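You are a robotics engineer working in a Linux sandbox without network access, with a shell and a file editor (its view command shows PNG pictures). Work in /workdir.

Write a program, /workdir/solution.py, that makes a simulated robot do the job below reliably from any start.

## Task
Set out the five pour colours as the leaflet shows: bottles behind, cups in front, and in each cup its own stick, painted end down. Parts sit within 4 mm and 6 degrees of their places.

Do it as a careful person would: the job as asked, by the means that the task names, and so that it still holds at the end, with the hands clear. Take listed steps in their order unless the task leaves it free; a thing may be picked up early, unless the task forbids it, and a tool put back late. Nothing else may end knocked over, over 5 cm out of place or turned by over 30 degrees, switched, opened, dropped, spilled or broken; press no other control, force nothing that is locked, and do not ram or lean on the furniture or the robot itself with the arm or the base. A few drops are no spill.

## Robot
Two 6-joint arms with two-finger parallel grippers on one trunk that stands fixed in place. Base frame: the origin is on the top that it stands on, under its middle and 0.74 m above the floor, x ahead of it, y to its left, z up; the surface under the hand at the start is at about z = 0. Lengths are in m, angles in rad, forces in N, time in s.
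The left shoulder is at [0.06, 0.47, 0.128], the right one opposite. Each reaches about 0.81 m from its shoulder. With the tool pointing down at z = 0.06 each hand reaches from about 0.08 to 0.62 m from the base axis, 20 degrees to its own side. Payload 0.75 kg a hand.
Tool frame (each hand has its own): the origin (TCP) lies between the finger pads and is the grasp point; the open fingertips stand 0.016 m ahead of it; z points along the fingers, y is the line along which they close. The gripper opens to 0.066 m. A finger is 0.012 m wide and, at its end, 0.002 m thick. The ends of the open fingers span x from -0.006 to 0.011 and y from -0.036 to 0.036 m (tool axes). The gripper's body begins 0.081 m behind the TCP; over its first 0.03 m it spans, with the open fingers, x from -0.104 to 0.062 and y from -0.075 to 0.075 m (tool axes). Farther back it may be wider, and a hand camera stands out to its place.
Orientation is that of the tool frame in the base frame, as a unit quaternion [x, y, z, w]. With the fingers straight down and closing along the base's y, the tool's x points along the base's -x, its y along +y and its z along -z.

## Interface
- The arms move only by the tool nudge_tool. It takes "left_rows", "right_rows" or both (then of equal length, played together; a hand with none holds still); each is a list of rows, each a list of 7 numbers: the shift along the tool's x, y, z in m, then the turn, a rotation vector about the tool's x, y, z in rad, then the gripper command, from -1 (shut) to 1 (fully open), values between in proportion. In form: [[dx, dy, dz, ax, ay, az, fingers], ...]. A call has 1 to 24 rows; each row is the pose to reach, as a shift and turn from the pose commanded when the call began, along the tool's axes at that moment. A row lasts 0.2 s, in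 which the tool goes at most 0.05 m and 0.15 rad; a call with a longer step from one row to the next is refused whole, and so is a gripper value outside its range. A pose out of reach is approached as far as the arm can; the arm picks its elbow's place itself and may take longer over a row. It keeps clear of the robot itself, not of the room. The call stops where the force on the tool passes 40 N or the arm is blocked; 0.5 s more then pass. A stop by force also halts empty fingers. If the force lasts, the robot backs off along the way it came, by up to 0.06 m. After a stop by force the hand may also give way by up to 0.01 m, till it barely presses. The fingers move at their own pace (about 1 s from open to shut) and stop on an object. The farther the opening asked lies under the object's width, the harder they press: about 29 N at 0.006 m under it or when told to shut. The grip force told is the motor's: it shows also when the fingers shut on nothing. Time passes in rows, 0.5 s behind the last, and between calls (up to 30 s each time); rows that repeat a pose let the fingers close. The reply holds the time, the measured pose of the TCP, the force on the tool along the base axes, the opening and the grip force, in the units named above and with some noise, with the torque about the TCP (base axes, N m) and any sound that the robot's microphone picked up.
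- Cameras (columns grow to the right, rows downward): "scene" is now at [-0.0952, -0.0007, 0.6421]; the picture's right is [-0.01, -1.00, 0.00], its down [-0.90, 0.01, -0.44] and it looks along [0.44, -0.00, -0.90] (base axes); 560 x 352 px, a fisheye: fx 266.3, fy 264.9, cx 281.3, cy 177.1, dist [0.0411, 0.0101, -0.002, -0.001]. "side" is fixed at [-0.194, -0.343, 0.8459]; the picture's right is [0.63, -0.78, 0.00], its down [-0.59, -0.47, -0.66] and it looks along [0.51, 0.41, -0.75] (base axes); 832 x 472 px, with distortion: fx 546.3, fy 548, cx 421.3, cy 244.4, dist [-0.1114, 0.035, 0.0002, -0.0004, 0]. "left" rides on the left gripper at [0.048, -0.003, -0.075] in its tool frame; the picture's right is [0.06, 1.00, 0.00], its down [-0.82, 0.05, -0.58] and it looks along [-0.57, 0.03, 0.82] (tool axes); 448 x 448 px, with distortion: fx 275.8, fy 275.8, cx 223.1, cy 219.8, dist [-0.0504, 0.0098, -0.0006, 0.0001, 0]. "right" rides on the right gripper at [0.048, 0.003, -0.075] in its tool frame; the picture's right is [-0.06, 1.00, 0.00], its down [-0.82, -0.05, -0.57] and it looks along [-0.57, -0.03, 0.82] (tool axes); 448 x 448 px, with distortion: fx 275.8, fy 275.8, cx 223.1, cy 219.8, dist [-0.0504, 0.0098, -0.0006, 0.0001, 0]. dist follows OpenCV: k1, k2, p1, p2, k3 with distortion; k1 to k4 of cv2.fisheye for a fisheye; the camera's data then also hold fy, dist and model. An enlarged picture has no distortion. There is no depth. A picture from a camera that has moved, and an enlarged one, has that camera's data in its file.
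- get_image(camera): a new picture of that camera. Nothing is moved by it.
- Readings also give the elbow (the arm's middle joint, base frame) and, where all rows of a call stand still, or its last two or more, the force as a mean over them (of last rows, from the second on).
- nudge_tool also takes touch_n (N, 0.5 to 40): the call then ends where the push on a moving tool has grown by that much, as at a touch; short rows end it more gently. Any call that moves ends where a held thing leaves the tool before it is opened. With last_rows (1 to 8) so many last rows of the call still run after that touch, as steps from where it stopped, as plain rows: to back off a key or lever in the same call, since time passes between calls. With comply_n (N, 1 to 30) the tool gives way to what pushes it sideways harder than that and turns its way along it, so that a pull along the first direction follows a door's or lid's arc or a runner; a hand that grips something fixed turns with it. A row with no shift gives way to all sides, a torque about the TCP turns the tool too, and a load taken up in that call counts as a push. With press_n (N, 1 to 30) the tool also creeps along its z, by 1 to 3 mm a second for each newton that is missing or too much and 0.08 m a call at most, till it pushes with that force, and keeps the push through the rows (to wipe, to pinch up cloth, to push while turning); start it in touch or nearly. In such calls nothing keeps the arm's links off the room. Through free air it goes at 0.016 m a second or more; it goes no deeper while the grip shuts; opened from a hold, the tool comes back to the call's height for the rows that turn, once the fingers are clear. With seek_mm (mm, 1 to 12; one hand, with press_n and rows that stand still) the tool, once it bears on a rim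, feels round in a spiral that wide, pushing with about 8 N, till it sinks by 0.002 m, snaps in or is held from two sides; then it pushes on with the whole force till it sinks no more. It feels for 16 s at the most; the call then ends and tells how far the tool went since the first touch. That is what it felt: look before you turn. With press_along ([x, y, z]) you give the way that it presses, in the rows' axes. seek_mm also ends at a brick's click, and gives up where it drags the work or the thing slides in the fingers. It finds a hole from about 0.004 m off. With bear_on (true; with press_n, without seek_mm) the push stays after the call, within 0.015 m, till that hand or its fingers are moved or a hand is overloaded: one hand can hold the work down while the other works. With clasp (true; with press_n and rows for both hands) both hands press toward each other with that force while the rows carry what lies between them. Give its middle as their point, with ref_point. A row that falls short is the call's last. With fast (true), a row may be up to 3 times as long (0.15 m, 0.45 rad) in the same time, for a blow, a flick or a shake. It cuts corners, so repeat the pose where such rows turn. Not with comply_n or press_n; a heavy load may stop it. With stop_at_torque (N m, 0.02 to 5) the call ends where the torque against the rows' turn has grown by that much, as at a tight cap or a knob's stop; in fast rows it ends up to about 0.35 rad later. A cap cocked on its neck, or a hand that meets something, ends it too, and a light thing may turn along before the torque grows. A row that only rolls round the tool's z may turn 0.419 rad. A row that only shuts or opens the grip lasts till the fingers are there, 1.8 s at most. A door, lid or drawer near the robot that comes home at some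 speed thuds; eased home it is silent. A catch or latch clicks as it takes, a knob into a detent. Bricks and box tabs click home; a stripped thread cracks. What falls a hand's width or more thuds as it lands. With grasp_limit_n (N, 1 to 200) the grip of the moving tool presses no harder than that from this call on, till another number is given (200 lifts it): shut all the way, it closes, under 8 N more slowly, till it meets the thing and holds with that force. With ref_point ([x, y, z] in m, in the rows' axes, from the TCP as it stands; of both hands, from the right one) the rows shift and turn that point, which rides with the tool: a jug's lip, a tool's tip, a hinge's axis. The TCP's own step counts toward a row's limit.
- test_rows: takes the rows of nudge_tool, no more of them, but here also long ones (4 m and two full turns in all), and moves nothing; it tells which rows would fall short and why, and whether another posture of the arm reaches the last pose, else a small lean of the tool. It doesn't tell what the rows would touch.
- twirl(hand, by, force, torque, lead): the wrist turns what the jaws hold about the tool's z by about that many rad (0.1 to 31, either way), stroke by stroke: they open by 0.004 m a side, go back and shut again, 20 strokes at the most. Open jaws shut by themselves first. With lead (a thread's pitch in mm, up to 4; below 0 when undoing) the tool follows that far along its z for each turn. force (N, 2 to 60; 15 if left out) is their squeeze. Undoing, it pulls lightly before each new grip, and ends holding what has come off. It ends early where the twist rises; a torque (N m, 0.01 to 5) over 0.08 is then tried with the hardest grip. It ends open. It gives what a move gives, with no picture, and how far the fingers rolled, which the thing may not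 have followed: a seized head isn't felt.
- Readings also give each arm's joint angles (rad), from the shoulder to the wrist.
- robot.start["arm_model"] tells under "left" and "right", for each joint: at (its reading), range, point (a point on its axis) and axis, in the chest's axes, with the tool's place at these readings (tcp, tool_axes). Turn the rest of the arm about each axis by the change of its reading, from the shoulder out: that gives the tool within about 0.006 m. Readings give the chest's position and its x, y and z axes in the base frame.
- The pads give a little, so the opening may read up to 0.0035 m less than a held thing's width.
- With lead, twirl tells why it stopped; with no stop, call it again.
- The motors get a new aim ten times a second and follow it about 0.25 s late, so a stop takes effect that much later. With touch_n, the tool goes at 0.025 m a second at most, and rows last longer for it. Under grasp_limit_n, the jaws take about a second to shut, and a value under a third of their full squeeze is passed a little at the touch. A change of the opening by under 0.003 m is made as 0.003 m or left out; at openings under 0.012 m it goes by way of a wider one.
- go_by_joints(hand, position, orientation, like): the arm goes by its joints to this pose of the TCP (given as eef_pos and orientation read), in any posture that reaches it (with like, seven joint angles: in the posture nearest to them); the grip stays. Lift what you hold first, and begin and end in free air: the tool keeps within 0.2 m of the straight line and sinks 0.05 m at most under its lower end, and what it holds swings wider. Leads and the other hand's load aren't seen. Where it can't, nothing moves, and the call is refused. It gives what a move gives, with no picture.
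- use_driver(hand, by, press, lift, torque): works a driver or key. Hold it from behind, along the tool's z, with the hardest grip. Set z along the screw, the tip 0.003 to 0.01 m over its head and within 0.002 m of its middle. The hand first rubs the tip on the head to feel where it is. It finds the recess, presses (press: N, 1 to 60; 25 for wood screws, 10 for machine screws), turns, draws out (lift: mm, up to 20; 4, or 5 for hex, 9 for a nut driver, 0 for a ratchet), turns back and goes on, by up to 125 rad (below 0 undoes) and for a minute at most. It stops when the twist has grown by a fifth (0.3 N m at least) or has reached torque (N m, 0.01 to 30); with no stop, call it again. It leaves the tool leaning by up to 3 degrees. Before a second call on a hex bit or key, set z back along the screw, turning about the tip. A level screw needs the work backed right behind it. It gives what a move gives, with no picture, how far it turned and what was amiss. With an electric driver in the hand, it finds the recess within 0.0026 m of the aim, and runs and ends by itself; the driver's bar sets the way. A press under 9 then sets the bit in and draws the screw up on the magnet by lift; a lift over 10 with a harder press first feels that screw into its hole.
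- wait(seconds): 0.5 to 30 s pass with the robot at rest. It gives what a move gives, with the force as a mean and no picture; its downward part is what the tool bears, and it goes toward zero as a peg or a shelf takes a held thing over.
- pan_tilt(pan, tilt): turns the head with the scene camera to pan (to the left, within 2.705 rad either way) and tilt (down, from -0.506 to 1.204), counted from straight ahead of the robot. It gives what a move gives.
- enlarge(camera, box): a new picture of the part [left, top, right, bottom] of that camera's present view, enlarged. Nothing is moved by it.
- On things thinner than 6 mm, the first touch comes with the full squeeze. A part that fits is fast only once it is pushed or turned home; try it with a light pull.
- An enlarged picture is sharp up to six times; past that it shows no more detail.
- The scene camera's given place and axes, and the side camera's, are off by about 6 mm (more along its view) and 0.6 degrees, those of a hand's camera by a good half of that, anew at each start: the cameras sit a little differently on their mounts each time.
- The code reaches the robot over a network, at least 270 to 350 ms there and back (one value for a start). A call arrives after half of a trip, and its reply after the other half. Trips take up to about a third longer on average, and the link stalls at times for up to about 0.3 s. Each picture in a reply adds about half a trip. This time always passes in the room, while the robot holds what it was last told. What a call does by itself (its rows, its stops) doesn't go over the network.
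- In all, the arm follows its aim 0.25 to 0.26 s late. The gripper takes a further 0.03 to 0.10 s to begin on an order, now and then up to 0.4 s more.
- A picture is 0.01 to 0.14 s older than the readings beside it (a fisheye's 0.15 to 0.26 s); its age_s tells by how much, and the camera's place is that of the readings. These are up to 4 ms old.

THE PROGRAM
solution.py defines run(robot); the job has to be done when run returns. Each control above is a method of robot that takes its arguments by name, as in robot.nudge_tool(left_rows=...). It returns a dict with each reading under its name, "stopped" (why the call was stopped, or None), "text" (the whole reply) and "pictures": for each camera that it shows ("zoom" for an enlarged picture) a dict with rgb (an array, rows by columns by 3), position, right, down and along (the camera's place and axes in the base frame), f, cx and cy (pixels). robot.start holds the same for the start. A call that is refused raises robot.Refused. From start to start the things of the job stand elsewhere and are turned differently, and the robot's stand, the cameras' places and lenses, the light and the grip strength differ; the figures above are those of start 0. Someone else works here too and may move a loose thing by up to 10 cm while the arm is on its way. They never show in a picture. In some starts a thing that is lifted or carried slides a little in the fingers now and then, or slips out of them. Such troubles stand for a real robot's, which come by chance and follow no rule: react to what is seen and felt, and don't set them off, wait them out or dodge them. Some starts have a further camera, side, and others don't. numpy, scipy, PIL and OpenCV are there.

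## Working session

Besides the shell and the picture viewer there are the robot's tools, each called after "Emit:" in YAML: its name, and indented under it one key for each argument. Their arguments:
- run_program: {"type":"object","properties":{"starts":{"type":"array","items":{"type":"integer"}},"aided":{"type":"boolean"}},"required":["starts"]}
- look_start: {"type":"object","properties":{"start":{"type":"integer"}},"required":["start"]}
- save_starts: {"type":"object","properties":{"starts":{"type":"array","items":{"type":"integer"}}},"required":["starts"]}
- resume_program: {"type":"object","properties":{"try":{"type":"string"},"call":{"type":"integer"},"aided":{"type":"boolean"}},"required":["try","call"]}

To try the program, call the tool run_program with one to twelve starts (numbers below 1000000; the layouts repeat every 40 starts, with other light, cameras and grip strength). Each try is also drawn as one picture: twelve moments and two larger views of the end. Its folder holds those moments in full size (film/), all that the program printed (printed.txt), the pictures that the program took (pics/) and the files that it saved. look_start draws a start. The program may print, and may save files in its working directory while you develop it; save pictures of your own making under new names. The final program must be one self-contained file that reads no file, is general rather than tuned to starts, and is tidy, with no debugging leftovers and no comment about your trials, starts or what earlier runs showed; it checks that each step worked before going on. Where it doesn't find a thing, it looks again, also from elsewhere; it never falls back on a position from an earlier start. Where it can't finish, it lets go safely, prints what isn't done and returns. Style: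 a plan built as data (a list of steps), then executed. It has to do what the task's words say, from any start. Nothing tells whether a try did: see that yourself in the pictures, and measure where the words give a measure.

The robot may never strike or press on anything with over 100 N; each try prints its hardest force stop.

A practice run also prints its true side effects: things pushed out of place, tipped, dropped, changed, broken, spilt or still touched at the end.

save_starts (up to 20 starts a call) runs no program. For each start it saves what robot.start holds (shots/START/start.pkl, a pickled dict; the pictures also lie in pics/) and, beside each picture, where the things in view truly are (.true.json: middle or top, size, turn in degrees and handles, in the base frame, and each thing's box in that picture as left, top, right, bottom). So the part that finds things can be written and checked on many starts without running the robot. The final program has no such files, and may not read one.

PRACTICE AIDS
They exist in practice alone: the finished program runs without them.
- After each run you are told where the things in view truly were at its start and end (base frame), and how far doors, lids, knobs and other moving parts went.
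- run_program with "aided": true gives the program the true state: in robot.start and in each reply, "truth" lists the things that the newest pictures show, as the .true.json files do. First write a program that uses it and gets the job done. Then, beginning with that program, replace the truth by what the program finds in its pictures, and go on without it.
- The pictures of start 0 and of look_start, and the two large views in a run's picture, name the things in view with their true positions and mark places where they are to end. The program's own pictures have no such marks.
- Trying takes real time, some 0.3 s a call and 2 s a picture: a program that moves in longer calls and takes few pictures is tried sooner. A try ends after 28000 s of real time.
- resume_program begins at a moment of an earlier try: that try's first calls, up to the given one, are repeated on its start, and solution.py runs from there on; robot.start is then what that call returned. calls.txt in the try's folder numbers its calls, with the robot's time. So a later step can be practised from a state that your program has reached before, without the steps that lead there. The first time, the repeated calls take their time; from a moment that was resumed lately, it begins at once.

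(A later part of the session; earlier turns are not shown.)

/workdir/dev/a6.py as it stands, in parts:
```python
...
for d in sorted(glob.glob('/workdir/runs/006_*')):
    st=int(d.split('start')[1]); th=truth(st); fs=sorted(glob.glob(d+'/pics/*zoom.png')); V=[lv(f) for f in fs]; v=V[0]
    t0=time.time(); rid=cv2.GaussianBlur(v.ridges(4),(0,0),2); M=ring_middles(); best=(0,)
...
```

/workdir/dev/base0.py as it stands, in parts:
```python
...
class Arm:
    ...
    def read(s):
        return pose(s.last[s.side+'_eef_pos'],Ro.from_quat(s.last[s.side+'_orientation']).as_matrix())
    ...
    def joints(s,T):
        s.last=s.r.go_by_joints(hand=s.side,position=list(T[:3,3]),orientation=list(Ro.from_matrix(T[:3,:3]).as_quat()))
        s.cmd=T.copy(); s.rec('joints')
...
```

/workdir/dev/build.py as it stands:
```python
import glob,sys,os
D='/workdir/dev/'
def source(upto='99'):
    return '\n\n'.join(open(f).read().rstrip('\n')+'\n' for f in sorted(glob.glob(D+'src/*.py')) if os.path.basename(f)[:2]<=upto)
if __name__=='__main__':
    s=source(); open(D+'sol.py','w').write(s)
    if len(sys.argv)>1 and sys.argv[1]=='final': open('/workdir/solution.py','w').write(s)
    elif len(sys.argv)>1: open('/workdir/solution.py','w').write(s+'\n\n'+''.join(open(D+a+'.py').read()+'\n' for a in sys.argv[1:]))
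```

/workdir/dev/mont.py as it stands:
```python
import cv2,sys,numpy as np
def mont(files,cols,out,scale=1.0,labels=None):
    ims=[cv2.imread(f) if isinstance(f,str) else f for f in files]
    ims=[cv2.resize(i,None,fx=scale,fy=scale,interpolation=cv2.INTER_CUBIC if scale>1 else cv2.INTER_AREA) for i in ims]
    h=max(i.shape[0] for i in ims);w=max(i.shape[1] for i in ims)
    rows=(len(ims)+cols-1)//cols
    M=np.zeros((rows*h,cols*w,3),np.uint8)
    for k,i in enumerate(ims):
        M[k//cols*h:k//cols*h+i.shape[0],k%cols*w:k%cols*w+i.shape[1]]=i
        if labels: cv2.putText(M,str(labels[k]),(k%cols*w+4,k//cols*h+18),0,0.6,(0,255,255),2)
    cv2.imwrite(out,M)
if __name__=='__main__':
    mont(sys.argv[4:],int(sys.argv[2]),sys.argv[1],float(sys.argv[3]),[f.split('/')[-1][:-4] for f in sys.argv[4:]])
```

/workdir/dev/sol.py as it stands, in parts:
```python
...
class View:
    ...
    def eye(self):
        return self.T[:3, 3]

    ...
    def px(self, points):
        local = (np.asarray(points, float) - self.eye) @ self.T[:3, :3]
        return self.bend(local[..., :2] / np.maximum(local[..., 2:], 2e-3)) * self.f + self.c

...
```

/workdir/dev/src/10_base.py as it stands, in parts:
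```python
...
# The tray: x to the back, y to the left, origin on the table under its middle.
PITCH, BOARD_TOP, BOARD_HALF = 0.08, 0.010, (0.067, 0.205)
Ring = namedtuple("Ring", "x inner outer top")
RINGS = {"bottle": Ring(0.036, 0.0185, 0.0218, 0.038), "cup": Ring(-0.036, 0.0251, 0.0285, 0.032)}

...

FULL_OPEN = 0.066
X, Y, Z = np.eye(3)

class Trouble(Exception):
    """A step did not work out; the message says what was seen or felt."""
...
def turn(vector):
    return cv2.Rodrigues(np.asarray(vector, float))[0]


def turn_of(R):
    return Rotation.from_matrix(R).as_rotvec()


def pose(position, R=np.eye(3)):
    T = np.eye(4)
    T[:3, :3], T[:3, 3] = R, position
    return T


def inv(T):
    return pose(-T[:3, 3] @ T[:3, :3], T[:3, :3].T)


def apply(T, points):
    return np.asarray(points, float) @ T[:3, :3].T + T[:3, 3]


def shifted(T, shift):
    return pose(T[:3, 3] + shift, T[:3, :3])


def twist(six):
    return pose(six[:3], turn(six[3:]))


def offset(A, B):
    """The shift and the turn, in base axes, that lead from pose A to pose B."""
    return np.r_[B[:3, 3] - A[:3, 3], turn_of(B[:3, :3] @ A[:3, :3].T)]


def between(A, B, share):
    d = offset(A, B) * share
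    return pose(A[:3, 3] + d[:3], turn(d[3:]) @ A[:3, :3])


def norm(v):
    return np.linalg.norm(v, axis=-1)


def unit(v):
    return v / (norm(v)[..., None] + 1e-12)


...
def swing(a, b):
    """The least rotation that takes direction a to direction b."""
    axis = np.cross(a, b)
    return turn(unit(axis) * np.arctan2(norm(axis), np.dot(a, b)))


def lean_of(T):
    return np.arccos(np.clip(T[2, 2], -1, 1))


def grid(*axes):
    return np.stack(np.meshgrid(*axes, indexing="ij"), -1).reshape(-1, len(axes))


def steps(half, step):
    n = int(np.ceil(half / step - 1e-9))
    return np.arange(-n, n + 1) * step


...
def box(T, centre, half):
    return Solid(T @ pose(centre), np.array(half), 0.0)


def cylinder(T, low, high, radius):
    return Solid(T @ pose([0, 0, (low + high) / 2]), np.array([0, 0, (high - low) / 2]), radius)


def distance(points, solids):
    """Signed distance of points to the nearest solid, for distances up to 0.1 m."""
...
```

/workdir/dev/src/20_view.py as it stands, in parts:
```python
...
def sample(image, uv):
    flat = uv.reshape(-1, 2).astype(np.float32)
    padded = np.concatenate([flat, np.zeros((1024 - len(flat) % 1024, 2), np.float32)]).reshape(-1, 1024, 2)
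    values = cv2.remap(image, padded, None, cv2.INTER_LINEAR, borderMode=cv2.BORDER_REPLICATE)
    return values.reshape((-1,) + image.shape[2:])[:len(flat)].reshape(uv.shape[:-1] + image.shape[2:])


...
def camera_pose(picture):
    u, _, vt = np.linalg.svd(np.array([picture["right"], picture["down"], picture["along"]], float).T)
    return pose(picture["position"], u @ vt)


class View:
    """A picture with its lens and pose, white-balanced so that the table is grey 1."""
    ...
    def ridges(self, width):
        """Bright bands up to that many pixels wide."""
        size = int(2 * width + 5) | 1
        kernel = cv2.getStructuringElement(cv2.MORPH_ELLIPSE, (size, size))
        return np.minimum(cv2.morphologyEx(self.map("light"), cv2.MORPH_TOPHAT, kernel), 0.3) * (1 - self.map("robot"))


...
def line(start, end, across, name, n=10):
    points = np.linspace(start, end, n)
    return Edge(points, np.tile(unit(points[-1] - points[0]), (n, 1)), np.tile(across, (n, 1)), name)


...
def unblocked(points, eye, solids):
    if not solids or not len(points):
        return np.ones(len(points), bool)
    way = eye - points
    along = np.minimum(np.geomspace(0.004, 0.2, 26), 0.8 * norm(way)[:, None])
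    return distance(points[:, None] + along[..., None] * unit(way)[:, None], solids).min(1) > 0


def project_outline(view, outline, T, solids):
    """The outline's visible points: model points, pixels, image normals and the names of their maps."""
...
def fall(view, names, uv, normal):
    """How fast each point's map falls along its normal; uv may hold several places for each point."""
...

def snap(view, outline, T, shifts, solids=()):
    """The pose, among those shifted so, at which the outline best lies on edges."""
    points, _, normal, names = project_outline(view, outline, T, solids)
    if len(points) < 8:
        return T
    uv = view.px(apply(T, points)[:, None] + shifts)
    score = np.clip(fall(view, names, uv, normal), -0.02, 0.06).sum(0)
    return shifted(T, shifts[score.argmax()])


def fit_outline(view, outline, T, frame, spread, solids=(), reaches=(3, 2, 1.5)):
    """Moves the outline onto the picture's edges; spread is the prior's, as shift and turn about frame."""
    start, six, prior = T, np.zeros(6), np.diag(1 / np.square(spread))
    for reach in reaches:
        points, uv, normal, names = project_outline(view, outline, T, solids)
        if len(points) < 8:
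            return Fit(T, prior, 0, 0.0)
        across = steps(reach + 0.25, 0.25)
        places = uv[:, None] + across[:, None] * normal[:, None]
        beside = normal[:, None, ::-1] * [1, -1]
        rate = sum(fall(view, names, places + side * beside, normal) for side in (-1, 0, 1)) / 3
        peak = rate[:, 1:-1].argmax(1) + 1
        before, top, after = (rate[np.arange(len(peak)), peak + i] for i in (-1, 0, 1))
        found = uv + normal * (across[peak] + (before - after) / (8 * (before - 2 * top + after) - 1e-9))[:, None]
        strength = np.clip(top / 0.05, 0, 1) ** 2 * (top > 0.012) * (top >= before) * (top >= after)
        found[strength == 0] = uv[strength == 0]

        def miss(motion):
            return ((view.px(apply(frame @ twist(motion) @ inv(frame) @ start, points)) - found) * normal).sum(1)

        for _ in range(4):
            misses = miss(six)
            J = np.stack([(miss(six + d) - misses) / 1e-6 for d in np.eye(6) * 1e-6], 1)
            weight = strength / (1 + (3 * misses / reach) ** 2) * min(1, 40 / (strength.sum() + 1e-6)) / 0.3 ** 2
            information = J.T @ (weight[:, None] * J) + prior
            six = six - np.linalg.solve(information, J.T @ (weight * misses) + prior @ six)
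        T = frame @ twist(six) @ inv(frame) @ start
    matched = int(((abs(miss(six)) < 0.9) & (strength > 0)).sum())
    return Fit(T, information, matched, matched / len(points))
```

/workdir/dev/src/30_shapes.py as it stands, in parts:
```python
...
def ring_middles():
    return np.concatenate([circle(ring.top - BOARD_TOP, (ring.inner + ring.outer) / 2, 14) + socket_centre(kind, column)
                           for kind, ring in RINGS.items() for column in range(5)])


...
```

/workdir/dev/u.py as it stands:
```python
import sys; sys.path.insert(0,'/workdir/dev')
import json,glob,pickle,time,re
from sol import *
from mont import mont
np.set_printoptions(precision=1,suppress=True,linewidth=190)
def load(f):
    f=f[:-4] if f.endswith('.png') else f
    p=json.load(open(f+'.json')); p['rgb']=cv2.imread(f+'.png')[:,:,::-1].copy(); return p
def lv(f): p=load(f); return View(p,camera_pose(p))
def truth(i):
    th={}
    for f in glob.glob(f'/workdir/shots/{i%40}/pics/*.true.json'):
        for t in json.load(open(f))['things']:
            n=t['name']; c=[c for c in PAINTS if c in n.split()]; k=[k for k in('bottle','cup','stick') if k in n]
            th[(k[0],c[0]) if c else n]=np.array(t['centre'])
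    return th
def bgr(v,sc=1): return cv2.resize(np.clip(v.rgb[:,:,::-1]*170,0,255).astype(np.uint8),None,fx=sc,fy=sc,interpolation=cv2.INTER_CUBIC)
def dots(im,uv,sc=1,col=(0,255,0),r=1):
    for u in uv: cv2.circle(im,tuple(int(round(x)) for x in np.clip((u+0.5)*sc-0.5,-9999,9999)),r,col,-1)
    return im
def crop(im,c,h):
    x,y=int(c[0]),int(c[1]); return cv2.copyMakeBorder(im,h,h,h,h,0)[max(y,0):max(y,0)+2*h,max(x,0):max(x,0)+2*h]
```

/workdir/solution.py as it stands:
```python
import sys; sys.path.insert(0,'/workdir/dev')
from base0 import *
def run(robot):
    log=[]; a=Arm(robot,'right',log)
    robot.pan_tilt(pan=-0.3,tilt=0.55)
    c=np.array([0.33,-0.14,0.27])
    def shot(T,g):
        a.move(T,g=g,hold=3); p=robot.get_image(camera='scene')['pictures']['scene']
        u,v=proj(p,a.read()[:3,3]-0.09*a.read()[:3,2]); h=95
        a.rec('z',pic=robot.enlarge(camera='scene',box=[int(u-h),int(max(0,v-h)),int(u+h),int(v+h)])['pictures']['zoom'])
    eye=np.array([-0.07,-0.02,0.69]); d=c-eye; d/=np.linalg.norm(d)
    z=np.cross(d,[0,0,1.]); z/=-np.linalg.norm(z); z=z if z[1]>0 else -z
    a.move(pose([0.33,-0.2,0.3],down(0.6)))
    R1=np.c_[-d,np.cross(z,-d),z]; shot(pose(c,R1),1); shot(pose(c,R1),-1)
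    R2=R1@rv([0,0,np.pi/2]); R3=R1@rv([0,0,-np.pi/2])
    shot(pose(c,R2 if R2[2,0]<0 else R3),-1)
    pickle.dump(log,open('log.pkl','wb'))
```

```bash
cd /workdir/dev; sed -i 's/^FINGER_CORNERS = .*//' src/30_shapes.py
python3 - <<'E'
import re
p='/workdir/dev/src/10_base.py'; s=open(p).read()
s=s.replace('PITCH, BOARD_TOP, BOARD_HALF = 0.08, 0.010,','PITCH, BOARD_TOP, BOARD_HALF = 0.08, 0.012,').replace('0.0218, 0.038)','0.0218, 0.040)').replace('0.0285, 0.032)','0.0285, 0.034)')
s=s.replace('FULL_OPEN = 0.066\n','''# The gripper, in tool axes: the middle of a pad, and the corners that the hand's camera sees of an open finger.
FULL_OPEN, PAD_X = 0.066, 0.003
FINGER_CORNERS = [(0.0083, 0.033, 0.017), (-0.0018, 0.033, 0.017), (0.0109, 0.045, -0.001), (-0.0137, 0.036, -0.019)]

''')
s=s.replace('''def pose(position, R=np.eye(3)):
    T = np.eye(4)
    T[:3, :3], T[:3, 3] = R, position
    return T


def inv(T):
    return pose(-T[:3, 3] @ T[:3, :3], T[:3, :3].T)


def apply(T, points):
    return np.asarray(points, float) @ T[:3, :3].T + T[:3, 3]


def shifted(T, shift):
    return pose(T[:3, 3] + shift, T[:3, :3])
''','''def about(axis, angles):
    """Rotations about one axis by any number of angles."""
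    K, angles = np.cross(np.eye(3), axis), np.asarray(angles, float)[..., None, None]
    return np.eye(3) + np.sin(angles) * K + (1 - np.cos(angles)) * (K @ K)


def pose(position=(0, 0, 0), R=np.eye(3)):
    T = np.zeros(np.broadcast_shapes(np.shape(position)[:-1], R.shape[:-2]) + (4, 4))
    T[..., :3, :3], T[..., :3, 3], T[..., 3, 3] = R, position, 1
    return T


def inv(T):
    return np.linalg.inv(T)


def apply(T, points):
    """One pose applied to any array of points, or many poses to a list of points."""
    moved = np.asarray(points, float) @ np.swapaxes(T[..., :3, :3], -1, -2)
    return moved + (T[:3, 3] if T.ndim == 2 else T[..., None, :3, 3])


def shifted(T, shift):
    return pose(T[..., :3, 3] + shift, T[..., :3, :3])
''')
s=s.replace('''    return np.r_[B[:3, 3] - A[:3, 3], turn_of(B[:3, :3] @ A[:3, :3].T)]''','''    return np.concatenate([B[..., :3, 3] - A[..., :3, 3], turn_of((B @ inv(A))[..., :3, :3])], -1)''')
s=s.replace('np.arccos(np.clip(T[2, 2], -1, 1))','np.arccos(np.clip(T[..., 2, 2], -1, 1))')
open(p,'w').write(s)
E
python3 build.py; python3 - <<'E'
import json,glob
for i in (1,2,4,5,7,9):
    for f in glob.glob(f'/workdir/shots/{i}/pics/*.true.json'):
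        for t in json.load(open(f))['things']:
            if not any(k in t['name'] for k in('cup','bottle','stick','roll')): print(i,t)
E
grep -ih "leaflet\|card" ../runs/006_start41/*.txt | head; ls ../runs/006_start41 ../runs/004_start0/pics
```

```text
1 {'name': 'colours leaflet', 'centre': [0.647, 0.106, 0.133], 'size': [0.42, 0.193, 0.265], 'yaw': -85.0, 'tilt': 0, 'foot_top_z': [0.0, 0.265], 'box': [374, 55, 603, 252]}
1 {'name': 'colours leaflet', 'centre': [0.647, 0.106, 0.133], 'size': [0.42, 0.193, 0.265], 'yaw': -85.0, 'tilt': 0, 'foot_top_z': [0.0, 0.265], 'box': [313, -36, 493, 109]}
1 {'name': 'colours leaflet', 'centre': [0.647, 0.106, 0.133], 'size': [0.42, 0.193, 0.265], 'yaw': -85.0, 'tilt': 0, 'foot_top_z': [0.0, 0.265], 'box': [351, 215, 458, 288]}
1 {'name': 'colours leaflet', 'centre': [0.647, 0.106, 0.133], 'size': [0.42, 0.193, 0.265], 'yaw': -85.0, 'tilt': 0, 'foot_top_z': [0.0, 0.265], 'box': [96, 250, 458, 452]}
2 {'name': 'colours leaflet', 'centre': [0.643, 0.237, 0.133], 'size': [0.42, 0.193, 0.265], 'yaw': -88.0, 'tilt': 0, 'foot_top_z': [0.0, 0.265], 'box': [527, 123, 715, 345]}
2 {'name': 'colours leaflet', 'centre': [0.643, 0.237, 0.133], 'size': [0.42, 0.193, 0.265], 'yaw': -88.0, 'tilt': 0, 'foot_top_z': [0.0, 0.265], 'box': [119, 43, 261, 146]}
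2 {'name': 'colours leaflet', 'centre': [0.643, 0.237, 0.133], 'size': [0.42, 0.193, 0.265], 'yaw': -88.0, 'tilt': 0, 'foot_top_z': [0.0, 0.265]}
2 {'name': 'colours leaflet', 'centre': [0.643, 0.237, 0.133], 'size': [0.42, 0.193, 0.265], 'yaw': -88.0, 'tilt': 0, 'foot_top_z': [0.0, 0.265], 'box': [-12, 219, 211, 454]}
../runs/004_start0/pics:
000_left.json
000_left.png
000_right.json
000_right.png
000_scene.json
000_scene.png
000_side.json
000_side.png
002_scene.json
002_scene.png
003_zoom.json
003_zoom.png
004_zoom.json
004_zoom.png
005_zoom.json
005_zoom.png
006_zoom.json
006_zoom.png
007_zoom.json
007_zoom.png
008_zoom.json
008_zoom.png
009_zoom.json
009_zoom.png
010_zoom.json
010_zoom.png
011_zoom.json
011_zoom.png
012_zoom.json
012_zoom.png
014_zoom.json
014_zoom.png
018_right.json
018_right.png
019_zoom.json
019_zoom.png

../runs/006_start41:
calls.txt
film
film.png
pics
printed.txt
solution.py
```

```bash
cd /workdir/dev; cat > b3.py <<'E'
from u import *
def head(d):
    fs=sorted(glob.glob(d+'/pics/*zoom.png')); P=[load(f) for f in fs]; v=View(P[0],camera_pose(P[0]))
    rid=cv2.GaussianBlur(v.ridges(4),(0,0),2); M=ring_middles(); best=(0,)
    for a in steps(0.1,0.025):
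        sh=grid(np.arange(0.24,0.36,0.004),np.arange(-0.02,0.22,0.004),[0]); s=sample(rid,v.px((M@turn(Z*a).T)[None]+sh[:,None])).mean(1)
        if s.max()>best[0]: best=(s.max(),pose(sh[s.argmax()],turn(Z*a)))
    T=best[1]; f=fit_outline(v,tray_outline,T,T,[.01,.01,.01,.01,.01,.1],reaches=(4,3,2,1.5))
    y=min((0.15,0.1,0.05),key=lambda y:abs(y-f.T[1,3])); tray=pose([0.2955,y,0]); C=tray@inv(f.T)
    return tray,[View(p,C@camera_pose(p)) for p in P]
if __name__=='__main__':
  ims=[]
  for st,c,yaw in((41,(0.647,0.106),5),(42,(0.643,0.237),2)):
    tray,V=head(f'/workdir/runs/006_start{st}'); v=V[3]
    card=pose([*c,0],turn(Z*np.radians(yaw)))@pose([-0.0965,0,0],turn(Y*np.radians(20)))
    g=grid([0],np.arange(0.24,-0.24,-0.0005),np.arange(0.31,-0.03,-0.0005)).reshape(960,-1,3).transpose(1,0,2)
    im=np.clip(sample(v.rgb,v.px(apply(card,g)))[:,:,::-1]*170,0,255).astype(np.uint8).copy()
    for y in np.arange(-0.2,0.21,0.05): cv2.putText(im,'%.2f'%y,(int((0.24-y)*2000),670),0,0.5,(0,0,255)); cv2.line(im,(int((0.24-y)*2000),640),(int((0.24-y)*2000),680),(0,0,255))
    for z in np.arange(0,0.31,0.05): cv2.putText(im,'%.2f'%z,(0,int((0.31-z)*2000)),0,0.5,(0,0,255)); cv2.line(im,(0,int((0.31-z)*2000)),(40,int((0.31-z)*2000)),(0,0,255))
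    cv2.rectangle(im,(60,56),(900,620),(0,255,0)); ims.append(im)
  mont(ims,2,'m.png')
E
python3 b3.py
```

```text
(no output)
```

View /workdir/dev/m.png

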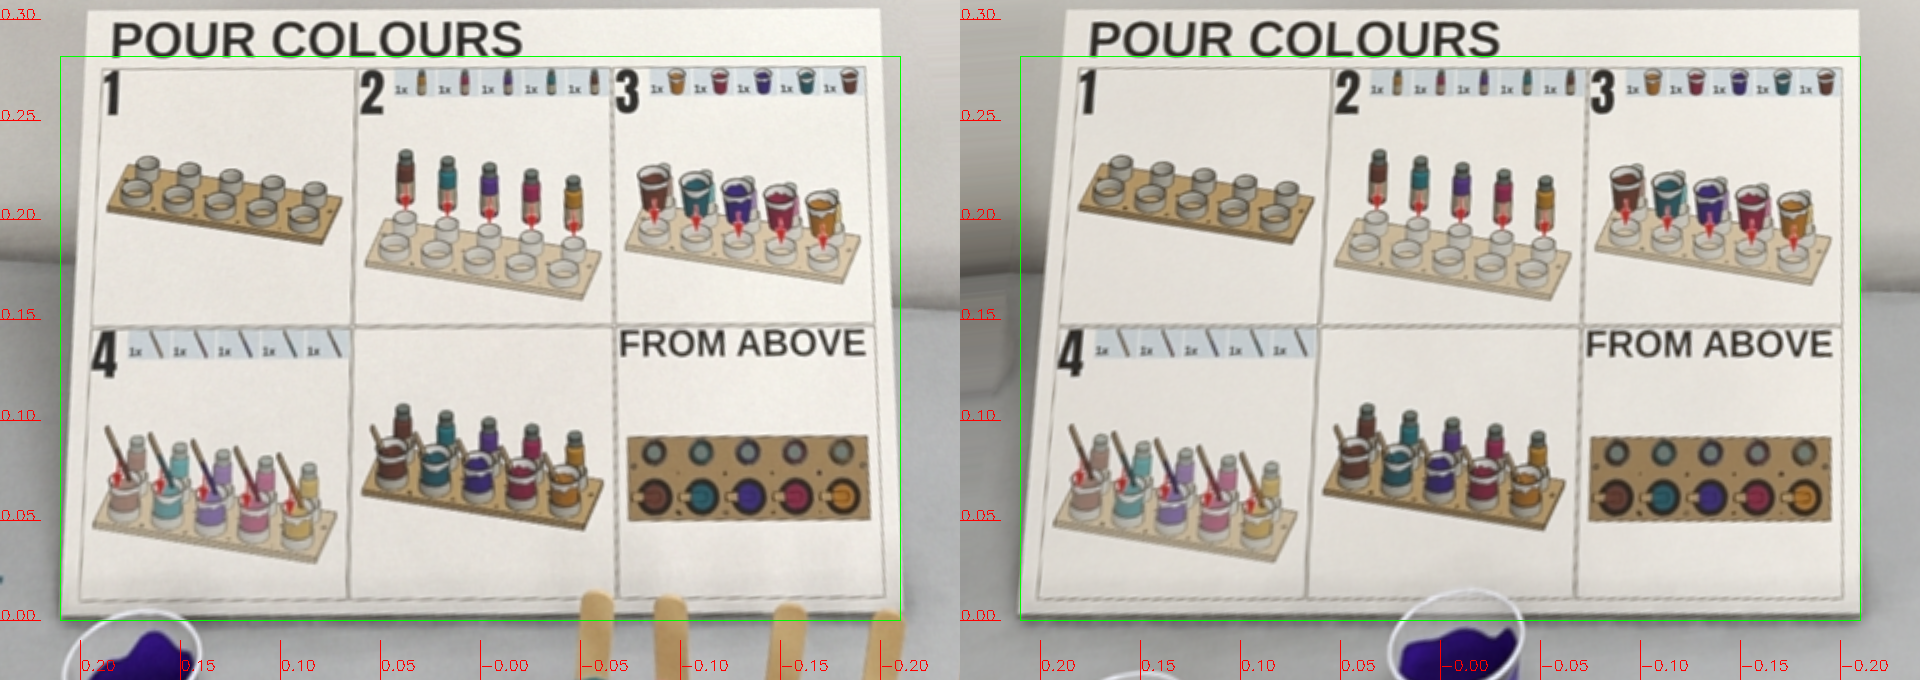

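```bash
cd /workdir/dev; sed -i 's/np.radians(20)/np.radians(28)/; s/(60,56)/(60,26)/' b3.py; python3 b3.py
```

```text
(no output)
```

View /workdir/dev/m.png

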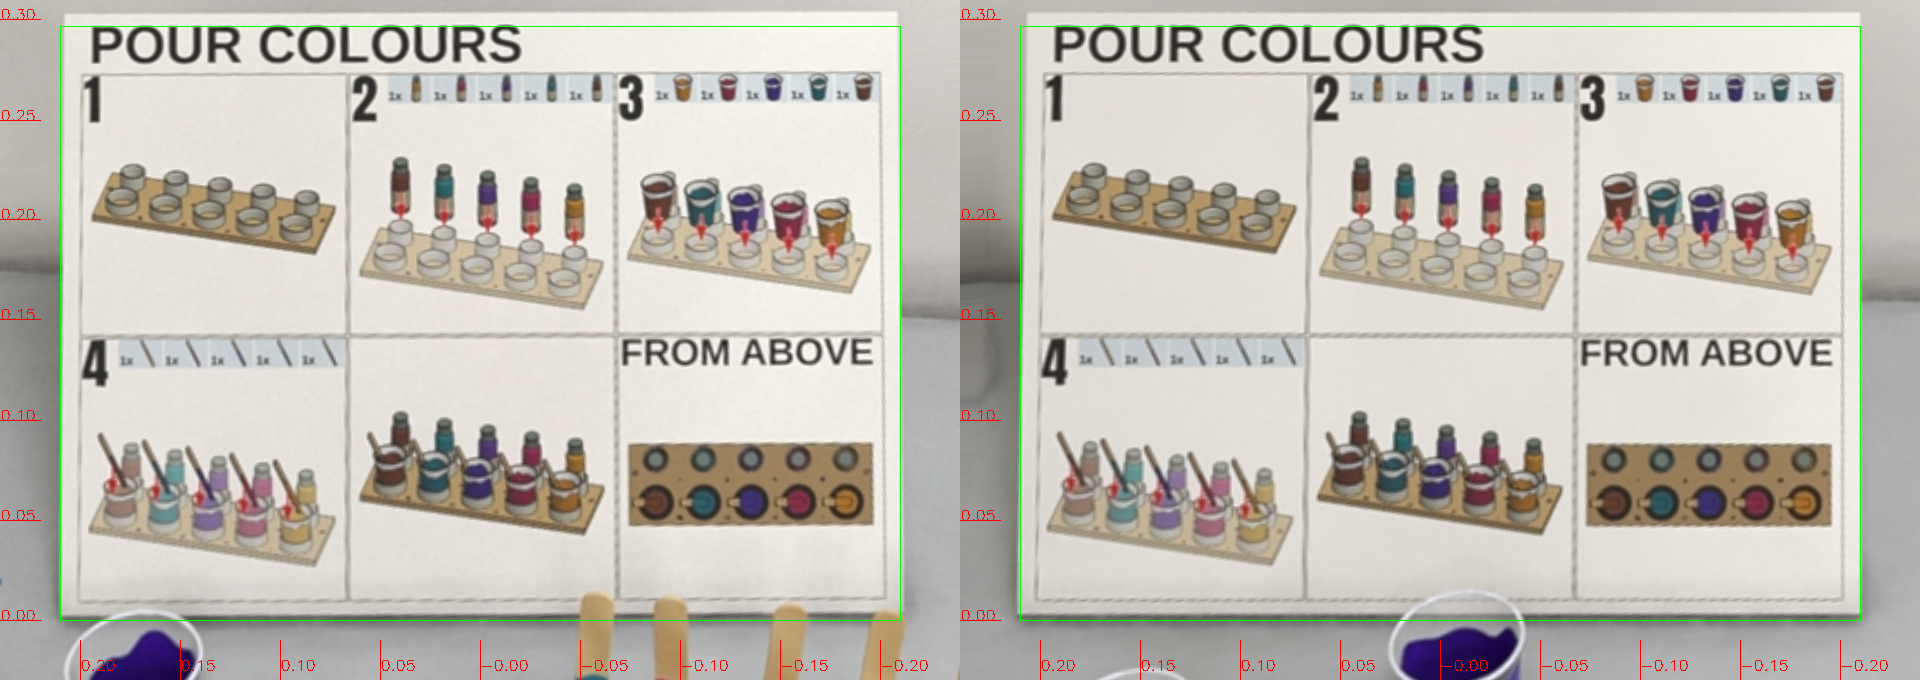

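```bash
cd /workdir/dev
cat > src/40_kinematics.py <<'E'
# ---------------------------------------------------------------- the arms' build

SHOULDERS = {"left": np.array([0.06, 0.47, 0.128]), "right": np.array([0.06, -0.47, 0.128])}
UPPER_ARM, FOREARM, HAND = np.array([0.05955, 0, 0.3]), 0.3, 0.1998
TOOL_AXES = np.array([[0, 0, 1.0], [0, 1, 0], [-1, 0, 0]])
DOWN = np.diag([-1.0, 1, -1])
JOINT_RANGES = np.array([[-2.4, -1.7, 0.45, -2.3, 0.3, -2.85], [2.4, 1.12, 2.95, 2.3, 2.08, 2.85]])
JOINT_LEVERS = np.array([0.5, 0.5, 0.4, 0.25, 0.25, 0.2])


def chain(side, q):
    """Elbow, wrist and the tool's pose, for any number of postures."""
    upper = about(Z, q[..., 0]) @ about(Y, q[..., 1])
    fore = upper @ about(Y, q[..., 2] - np.pi / 2)
    hand = fore @ about(X, q[..., 3]) @ about(Y, q[..., 4]) @ about(X, q[..., 5])
    elbow = SHOULDERS[side] + upper @ UPPER_ARM
    wrist = elbow + FOREARM * fore[..., 0]
    return elbow, wrist, pose(wrist + HAND * hand[..., 0], hand @ TOOL_AXES)


def posture(side, T):
    """The joint angles, elbow up, for any number of tool poses; out of reach, the elbow comes out straight."""
    x, y, z = np.moveaxis(T[..., :3, 3] - HAND * T[..., :3, 2] - SHOULDERS[side], -1, 0)
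    upper, crook = norm(UPPER_ARM), np.arctan2(UPPER_ARM[0], UPPER_ARM[2])
    bend = np.arccos(np.clip((x * x + y * y + z * z - upper ** 2 - FOREARM ** 2) / (2 * upper * FOREARM), -1, 1))
    waist, elbow = np.arctan2(y, x), bend + crook
    shoulder = np.arctan2(np.hypot(x, y), z) - np.arctan2(FOREARM * np.sin(bend), upper + FOREARM * np.cos(bend)) - crook
    W = about(Y, np.pi / 2 - shoulder - elbow) @ about(Z, -waist) @ T[..., :3, :3] @ TOOL_AXES.T
    wrist = [np.arctan2(W[..., 1, 0], -W[..., 2, 0]), np.arccos(np.clip(W[..., 0, 0], -1, 1)),
             np.arctan2(W[..., 0, 1], W[..., 0, 2])]
    return np.stack([waist, shoulder, elbow, *wrist], -1)


def leeway(q):
    """How far each posture is from the ends of the joints' ranges; negative beyond them."""
    return np.minimum(q - JOINT_RANGES[0], JOINT_RANGES[1] - q).min(-1)


def joint_line(a, b, step):
    n = int(np.ceil(norm((b - a) * JOINT_LEVERS) / step)) + 1
    return np.linspace(a, b, n + 1)[1:]


def finger_solids(T, opening):
    solids = []
    for side, (tip, root) in itertools.product((-1, 1), zip(FINGER_SLICES, FINGER_SLICES[1:])):
        back = FINGER_SLICES[0] - (tip + root) / 2
        width, thickness = min(0.0052 + 0.31 * back, 0.026), min(0.0015 + 0.18 * back, 0.013)
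        centre = [PAD_X, side * (opening / 2 + thickness), (tip + root) / 2]
        solids.append(box(T, centre, [width, thickness, (tip - root) / 2]))
    return solids


def gripper_solids(T, opening):
    body = [box(T, (np.array(low) + high) / 2, (np.array(high) - low) / 2) for low, high in GRIPPER_BOXES]
    return finger_solids(T, opening) + body


def filling(solids):
    """Rows of centre and radius of spheres that fill these boxes."""
    rows = []
    for T, half, _ in solids:
        radius = min(0.012, half.min())
        counts = np.ceil(2 * (half - radius) / max(1.6 * radius, 0.006)).astype(int) + 1
        centres = grid(*(np.linspace(-h, h, n) for h, n in zip(half - radius, counts)))
        rows.append(np.c_[apply(T, centres), np.full(len(centres), radius + 0.0005)])
    return np.concatenate(rows)


def rod(start, end, radius):
    return cylinder(pose(start, swing(Z, unit(end - start))), -radius / 2, norm(end - start) + radius / 2, radius)


def plinth(side):
    T = pose(SHOULDERS[side] * [1, 1, 0])
    return [cylinder(T, 0, 0.025, 0.108), cylinder(T, 0, 0.16, 0.07)]
E
cat > src/50_arm.py <<'E'
# ---------------------------------------------------------------- an arm

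# Command less reading at which each joint comes to rest, going down and going up.
SLACK = np.array([[-2.5, -21, -18, -3, -2, -3], [2.5, -3, -4, 3, 4, 3]]) * 1e-3
# Spread of the faults that set the true tool off its reading: base pose, joint zeros, tool pose.
FAULT_SPREAD = np.array([12, 12, 8, 10, 10, 15, 12, 12, 12, 60, 60, 60, 1.5, 1.5, 3, 5, 5, 5]) * 1e-3
Sighting = namedtuple("Sighting", "q camera covariance")


class Arm:
    """Moves in true poses: it learns its faults from sightings of the tray and leads its joints by their slack."""

    def __init__(self, robot, side):
        self.robot, self.side = robot, side
        self.faults, self.slack, self.sightings = np.zeros(18), SLACK.copy(), []
        self.command, self.anchored, self.white = None, False, None
        self.opening, self.load, self.hold = FULL_OPEN, None, None
        self.note(robot.start)
        self.mount = inv(self.reading) @ camera_pose(robot.start["pictures"][side])

    def note(self, reply):
        R = Rotation.from_quat(reply[f"{self.side}_orientation"]).as_matrix()
        self.reading = pose(reply[f"{self.side}_eef_pos"], R)
        self.q = posture(self.side, self.reading)
        self.width = reply[f"{self.side}_grip_width"]

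    def pose_at(self, q, faults=None):
        base, zeros, tool = np.split(self.faults if faults is None else faults, 3)
        return twist(base) @ chain(self.side, q + zeros)[2] @ twist(tool)

    def joints_for(self, T):
        base, zeros, tool = np.split(self.faults, 3)
        return posture(self.side, inv(twist(base)) @ T @ inv(twist(tool))) - zeros

    @property
    def T(self):
        return self.pose_at(self.q)

    def solids(self, q=None):
        q = self.q if q is None else q
        (elbow, wrist, _), T = chain(self.side, q), self.pose_at(q)
        links = [rod(SHOULDERS[self.side], elbow, 0.05), rod(elbow, wrist, 0.035), cylinder(T, -0.23, -0.135, 0.037)]
        return links + gripper_solids(T, self.width) + (self.load.solids(T @ self.hold) if self.load else [])

    def spheres(self, opening=None):
        """The hand and what it holds, in tool axes."""
        opening = max(self.width, self.opening) if opening is None else opening
        parts = [filling(gripper_solids(np.eye(4), opening)), grid([0], [0], [-0.16, -0.2], [0.038])]
        if self.load:
            held = self.load.spheres()
            parts.append(np.c_[apply(self.hold, held[:, :3]), held[:, 3]])
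        return np.concatenate(parts)

    def clearance(self, q, spheres, solids):
        """The gap that hand and forearm keep in each of these postures."""
        elbow, wrist, _ = chain(self.side, q)
        forearm = np.linspace(elbow, wrist, 7, axis=-2)
        hand = distance(apply(self.pose_at(q), spheres[:, :3]), solids + plinth(self.side)) - spheres[:, 3]
        return np.minimum(hand.min(-1), distance(forearm, solids).min(-1) - 0.04)

    # ---- moving

    def anchor(self):
        """Rows count from the commanded pose, which is known again after a move by joints."""
        T = chain(self.side, self.q + SLACK.mean(0))[2]
        try:
            self.note(self.robot.go_by_joints(hand=self.side, position=T[:3, 3].tolist(),
                                              orientation=Rotation.from_matrix(T[:3, :3]).as_quat().tolist()))
            self.command, self.anchored = T, True
        except self.robot.Refused:
            pass

    def send(self, commands, **options):
        if self.command is None:
            self.command = chain(self.side, self.q + SLACK.mean(0))[2]
        poses = [self.command]
        for T in commands:
            start, step = poses[-1], offset(poses[-1], T)
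            parts = int(max(norm(step[:3]) / 0.048, norm(step[3:]) / 0.125)) + 1
            poses += [between(start, T, (i + 1) / parts) for i in range(parts)]
        for batch in np.array_split(np.array(poses[1:]), (len(poses) + 14) // 16):
            local = inv(self.command) @ batch
            fingers = np.full(len(batch), np.clip(2 * self.opening / FULL_OPEN - 1, -1, 1))
            rows = np.c_[local[:, :3, 3], turn_of(local[:, :3, :3]), fingers]
            reply = self.robot.nudge_tool(**{f"{self.side}_rows": rows.tolist()}, **options)
            self.note(reply)
            self.command = batch[-1]
            if reply["stopped"]:
                self.command, self.anchored = None, False
                raise Trouble(f"the {self.side} arm stopped: {reply['stopped']}")

    def follow(self, path, free=True):
        """Goes through these postures; in free air it also learns the slack from where it comes to rest."""
        at, way, aims = self.q, np.zeros(6, int), []
        aim = self.q + self.slack.mean(0) if self.command is None else posture(self.side, self.command)
        for goal in path:
            moving = abs(goal - at) > 0.0004
            turning = moving & (np.sign(goal - at) != way)
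            way = np.where(moving, np.sign(goal - at), way).astype(int)
            lead = np.where(way > 0, self.slack[1], self.slack[0])
            if turning[:3].any() and not aims:
                aims.append(np.where(moving, at + lead, aim))
            at, aim = np.where(moving, goal, at), np.where(moving, goal + lead, aim)
            aims.append(aim)
        self.send(chain(self.side, np.array(aims + [aim]))[2])
        if free:
            seen = np.clip(aim - self.q, SLACK - 0.014, SLACK + 0.014)
            self.slack = np.where([way < 0, way > 0], seen, self.slack)

    def glide(self, T, step=0.008, free=True):
        """Goes to T in a straight line."""
        start, gap = self.T, offset(self.T, T)
        n = int(max(norm(gap[:3]) / step, norm(gap[3:]) / 0.06)) + 1
        path = self.joints_for(np.array([between(start, T, (i + 1) / n) for i in range(n)]))
        if leeway(path).min() < min(-0.12, leeway(self.q) - 0.01):
            raise Trouble(f"the {self.side} arm is at the end of its reach")
        self.follow(path, free)

    def miss(self, T, point=np.zeros(3)):
        """How far that point of the tool is from where T would have it."""
        return apply(T, point) - apply(self.T, point)

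    def settle(self, T, tolerance, point=np.zeros(3)):
        for _ in range(5):
            if norm(self.miss(T, point)) < tolerance and norm(offset(self.T, T)[3:]) < 0.015:
                return
            self.glide(T)

    def set_fingers(self, opening, **options):
        self.opening = opening
        self.send([chain(self.side, self.q + SLACK.mean(0))[2] if self.command is None else self.command], **options)

    # ---- seeing

    def look(self):
        view = View(self.robot.get_image(camera=self.side)["pictures"][self.side], self.T @ self.mount, self.white)
        self.white = view.white
        return view

    def find_fingers(self, view):
        """Sets the camera's mount by the open fingertips in its picture."""
        view.T = self.mount
        T = snap(view, finger_outline, pose(grid(steps(0.012, 0.0004), steps(0.012, 0.0004), [0])))
        fit = fit_outline(view, finger_outline, T, pose(view.eye), [0.0035] * 3 + [0.006] * 3, reaches=(8, 5, 3, 2, 1.5))
        if fit.share > 0.7:
            self.mount = inv(fit.T) @ self.mount
        view.T = self.T @ self.mount
        return fit.share > 0.7

    def learn(self, view, tray, solids):
        """Refits the arm's faults with this picture of the tray; tells whether the tray was recognised."""
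        doubt = [0.2, 0.06, 0.04, 0.03, 0.016][min(len(self.sightings), 4)]
        hand = pose(self.T[:3, 3])
        swings = Rotation.from_rotvec(grid(*[steps(doubt, min(doubt / 4, 0.016))] * 3)).as_matrix()
        guesses = hand @ pose(R=swings) @ inv(hand) @ tray
        rings = ring_middles()
        rings = rings[unblocked(apply(tray, rings), view.eye, solids)]
        fit = fit_outline(view, tray_outline, best_on_rings(view, guesses, rings), hand,
                          [0.01] * 3 + [0.04] * 3, solids, reaches=(7, 5, 3, 2, 1.5))
        if fit.matched < 70 or fit.share < 0.55:
            return False
        self.sightings.append(Sighting(self.q, tray @ inv(fit.T) @ view.T, inv(fit.information)))
        q, cameras, covariances = (np.array(column) for column in zip(*self.sightings))
        noise = np.diag(np.square([0.0005] * 3 + [0.002] * 3)) * np.r_[np.ones(len(q) - 1), 0.04][:, None, None]
        weights = inv(np.linalg.cholesky(covariances + noise))

        def misses(scaled):
            gaps = offset(self.pose_at(q, scaled * FAULT_SPREAD), cameras @ inv(self.mount))
            return np.r_[(weights @ gaps[..., None]).ravel(), scaled]

        self.faults = least_squares(misses, self.faults / FAULT_SPREAD, loss="soft_l1", f_scale=2.5).x * FAULT_SPREAD
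        view.T = self.T @ self.mount
        return True
E
python3 - <<'E'
p='/workdir/dev/src/10_base.py'; s=open(p).read()
s=s.replace('''(-0.0137, 0.036, -0.019)]
''','''(-0.0137, 0.036, -0.019)]
FINGER_SLICES = [0.017, 0.007, -0.005, -0.019, -0.037, -0.058, -0.08]
GRIPPER_BOXES = [((-0.023, -0.077, -0.105), (0.023, 0.077, -0.077)), ((-0.042, -0.026, -0.14), (0.029, 0.026, -0.083)),
                 ((-0.113, -0.026, -0.14), (-0.04, 0.026, -0.087)), ((0.022, -0.015, -0.093), (0.064, 0.015, -0.067))]

# The leaflet: origin in the middle of its foot edge. Its pictures show the five places from left to right,
# between the given spots (to the left, up the card).
CARD_HALF, CARD_LENGTH, CARD_LEAN = 0.21, 0.302, np.radians(28)
CARD_PLAN = ((-0.0742, 0.047), (-0.1962, 0.0885))
CARD_ROWS = [((-0.0885, 0.059), (-0.1835, 0.059)), ((-0.0885, 0.213), (-0.176, 0.2005)),
             ((0.0395, 0.221), (-0.0475, 0.208)), ((0.044, 0.076), (-0.042, 0.063))]
''')
open(p,'w').write(s)
p='/workdir/dev/src/20_view.py'; s=open(p).read()
a=s.index('def snap('); b=s.index('def fit_outline')
s=s[:a]+'''def snap(view, outline, guesses, solids=()):
    """The guess at which the outline best lies on edges; the middle one is taken to show what is in sight."""
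    points, _, normal, names = project_outline(view, outline, guesses[len(guesses) // 2], solids)
    if len(points) < 8:
        return guesses[len(guesses) // 2]
    uv = view.px(apply(guesses, points)).swapaxes(0, 1)
    return guesses[np.clip(fall(view, names, uv, normal), -0.02, 0.06).sum(0).argmax()]


'''+s[b:]
open(p,'w').write(s)
E
```

```text
(no output)
```

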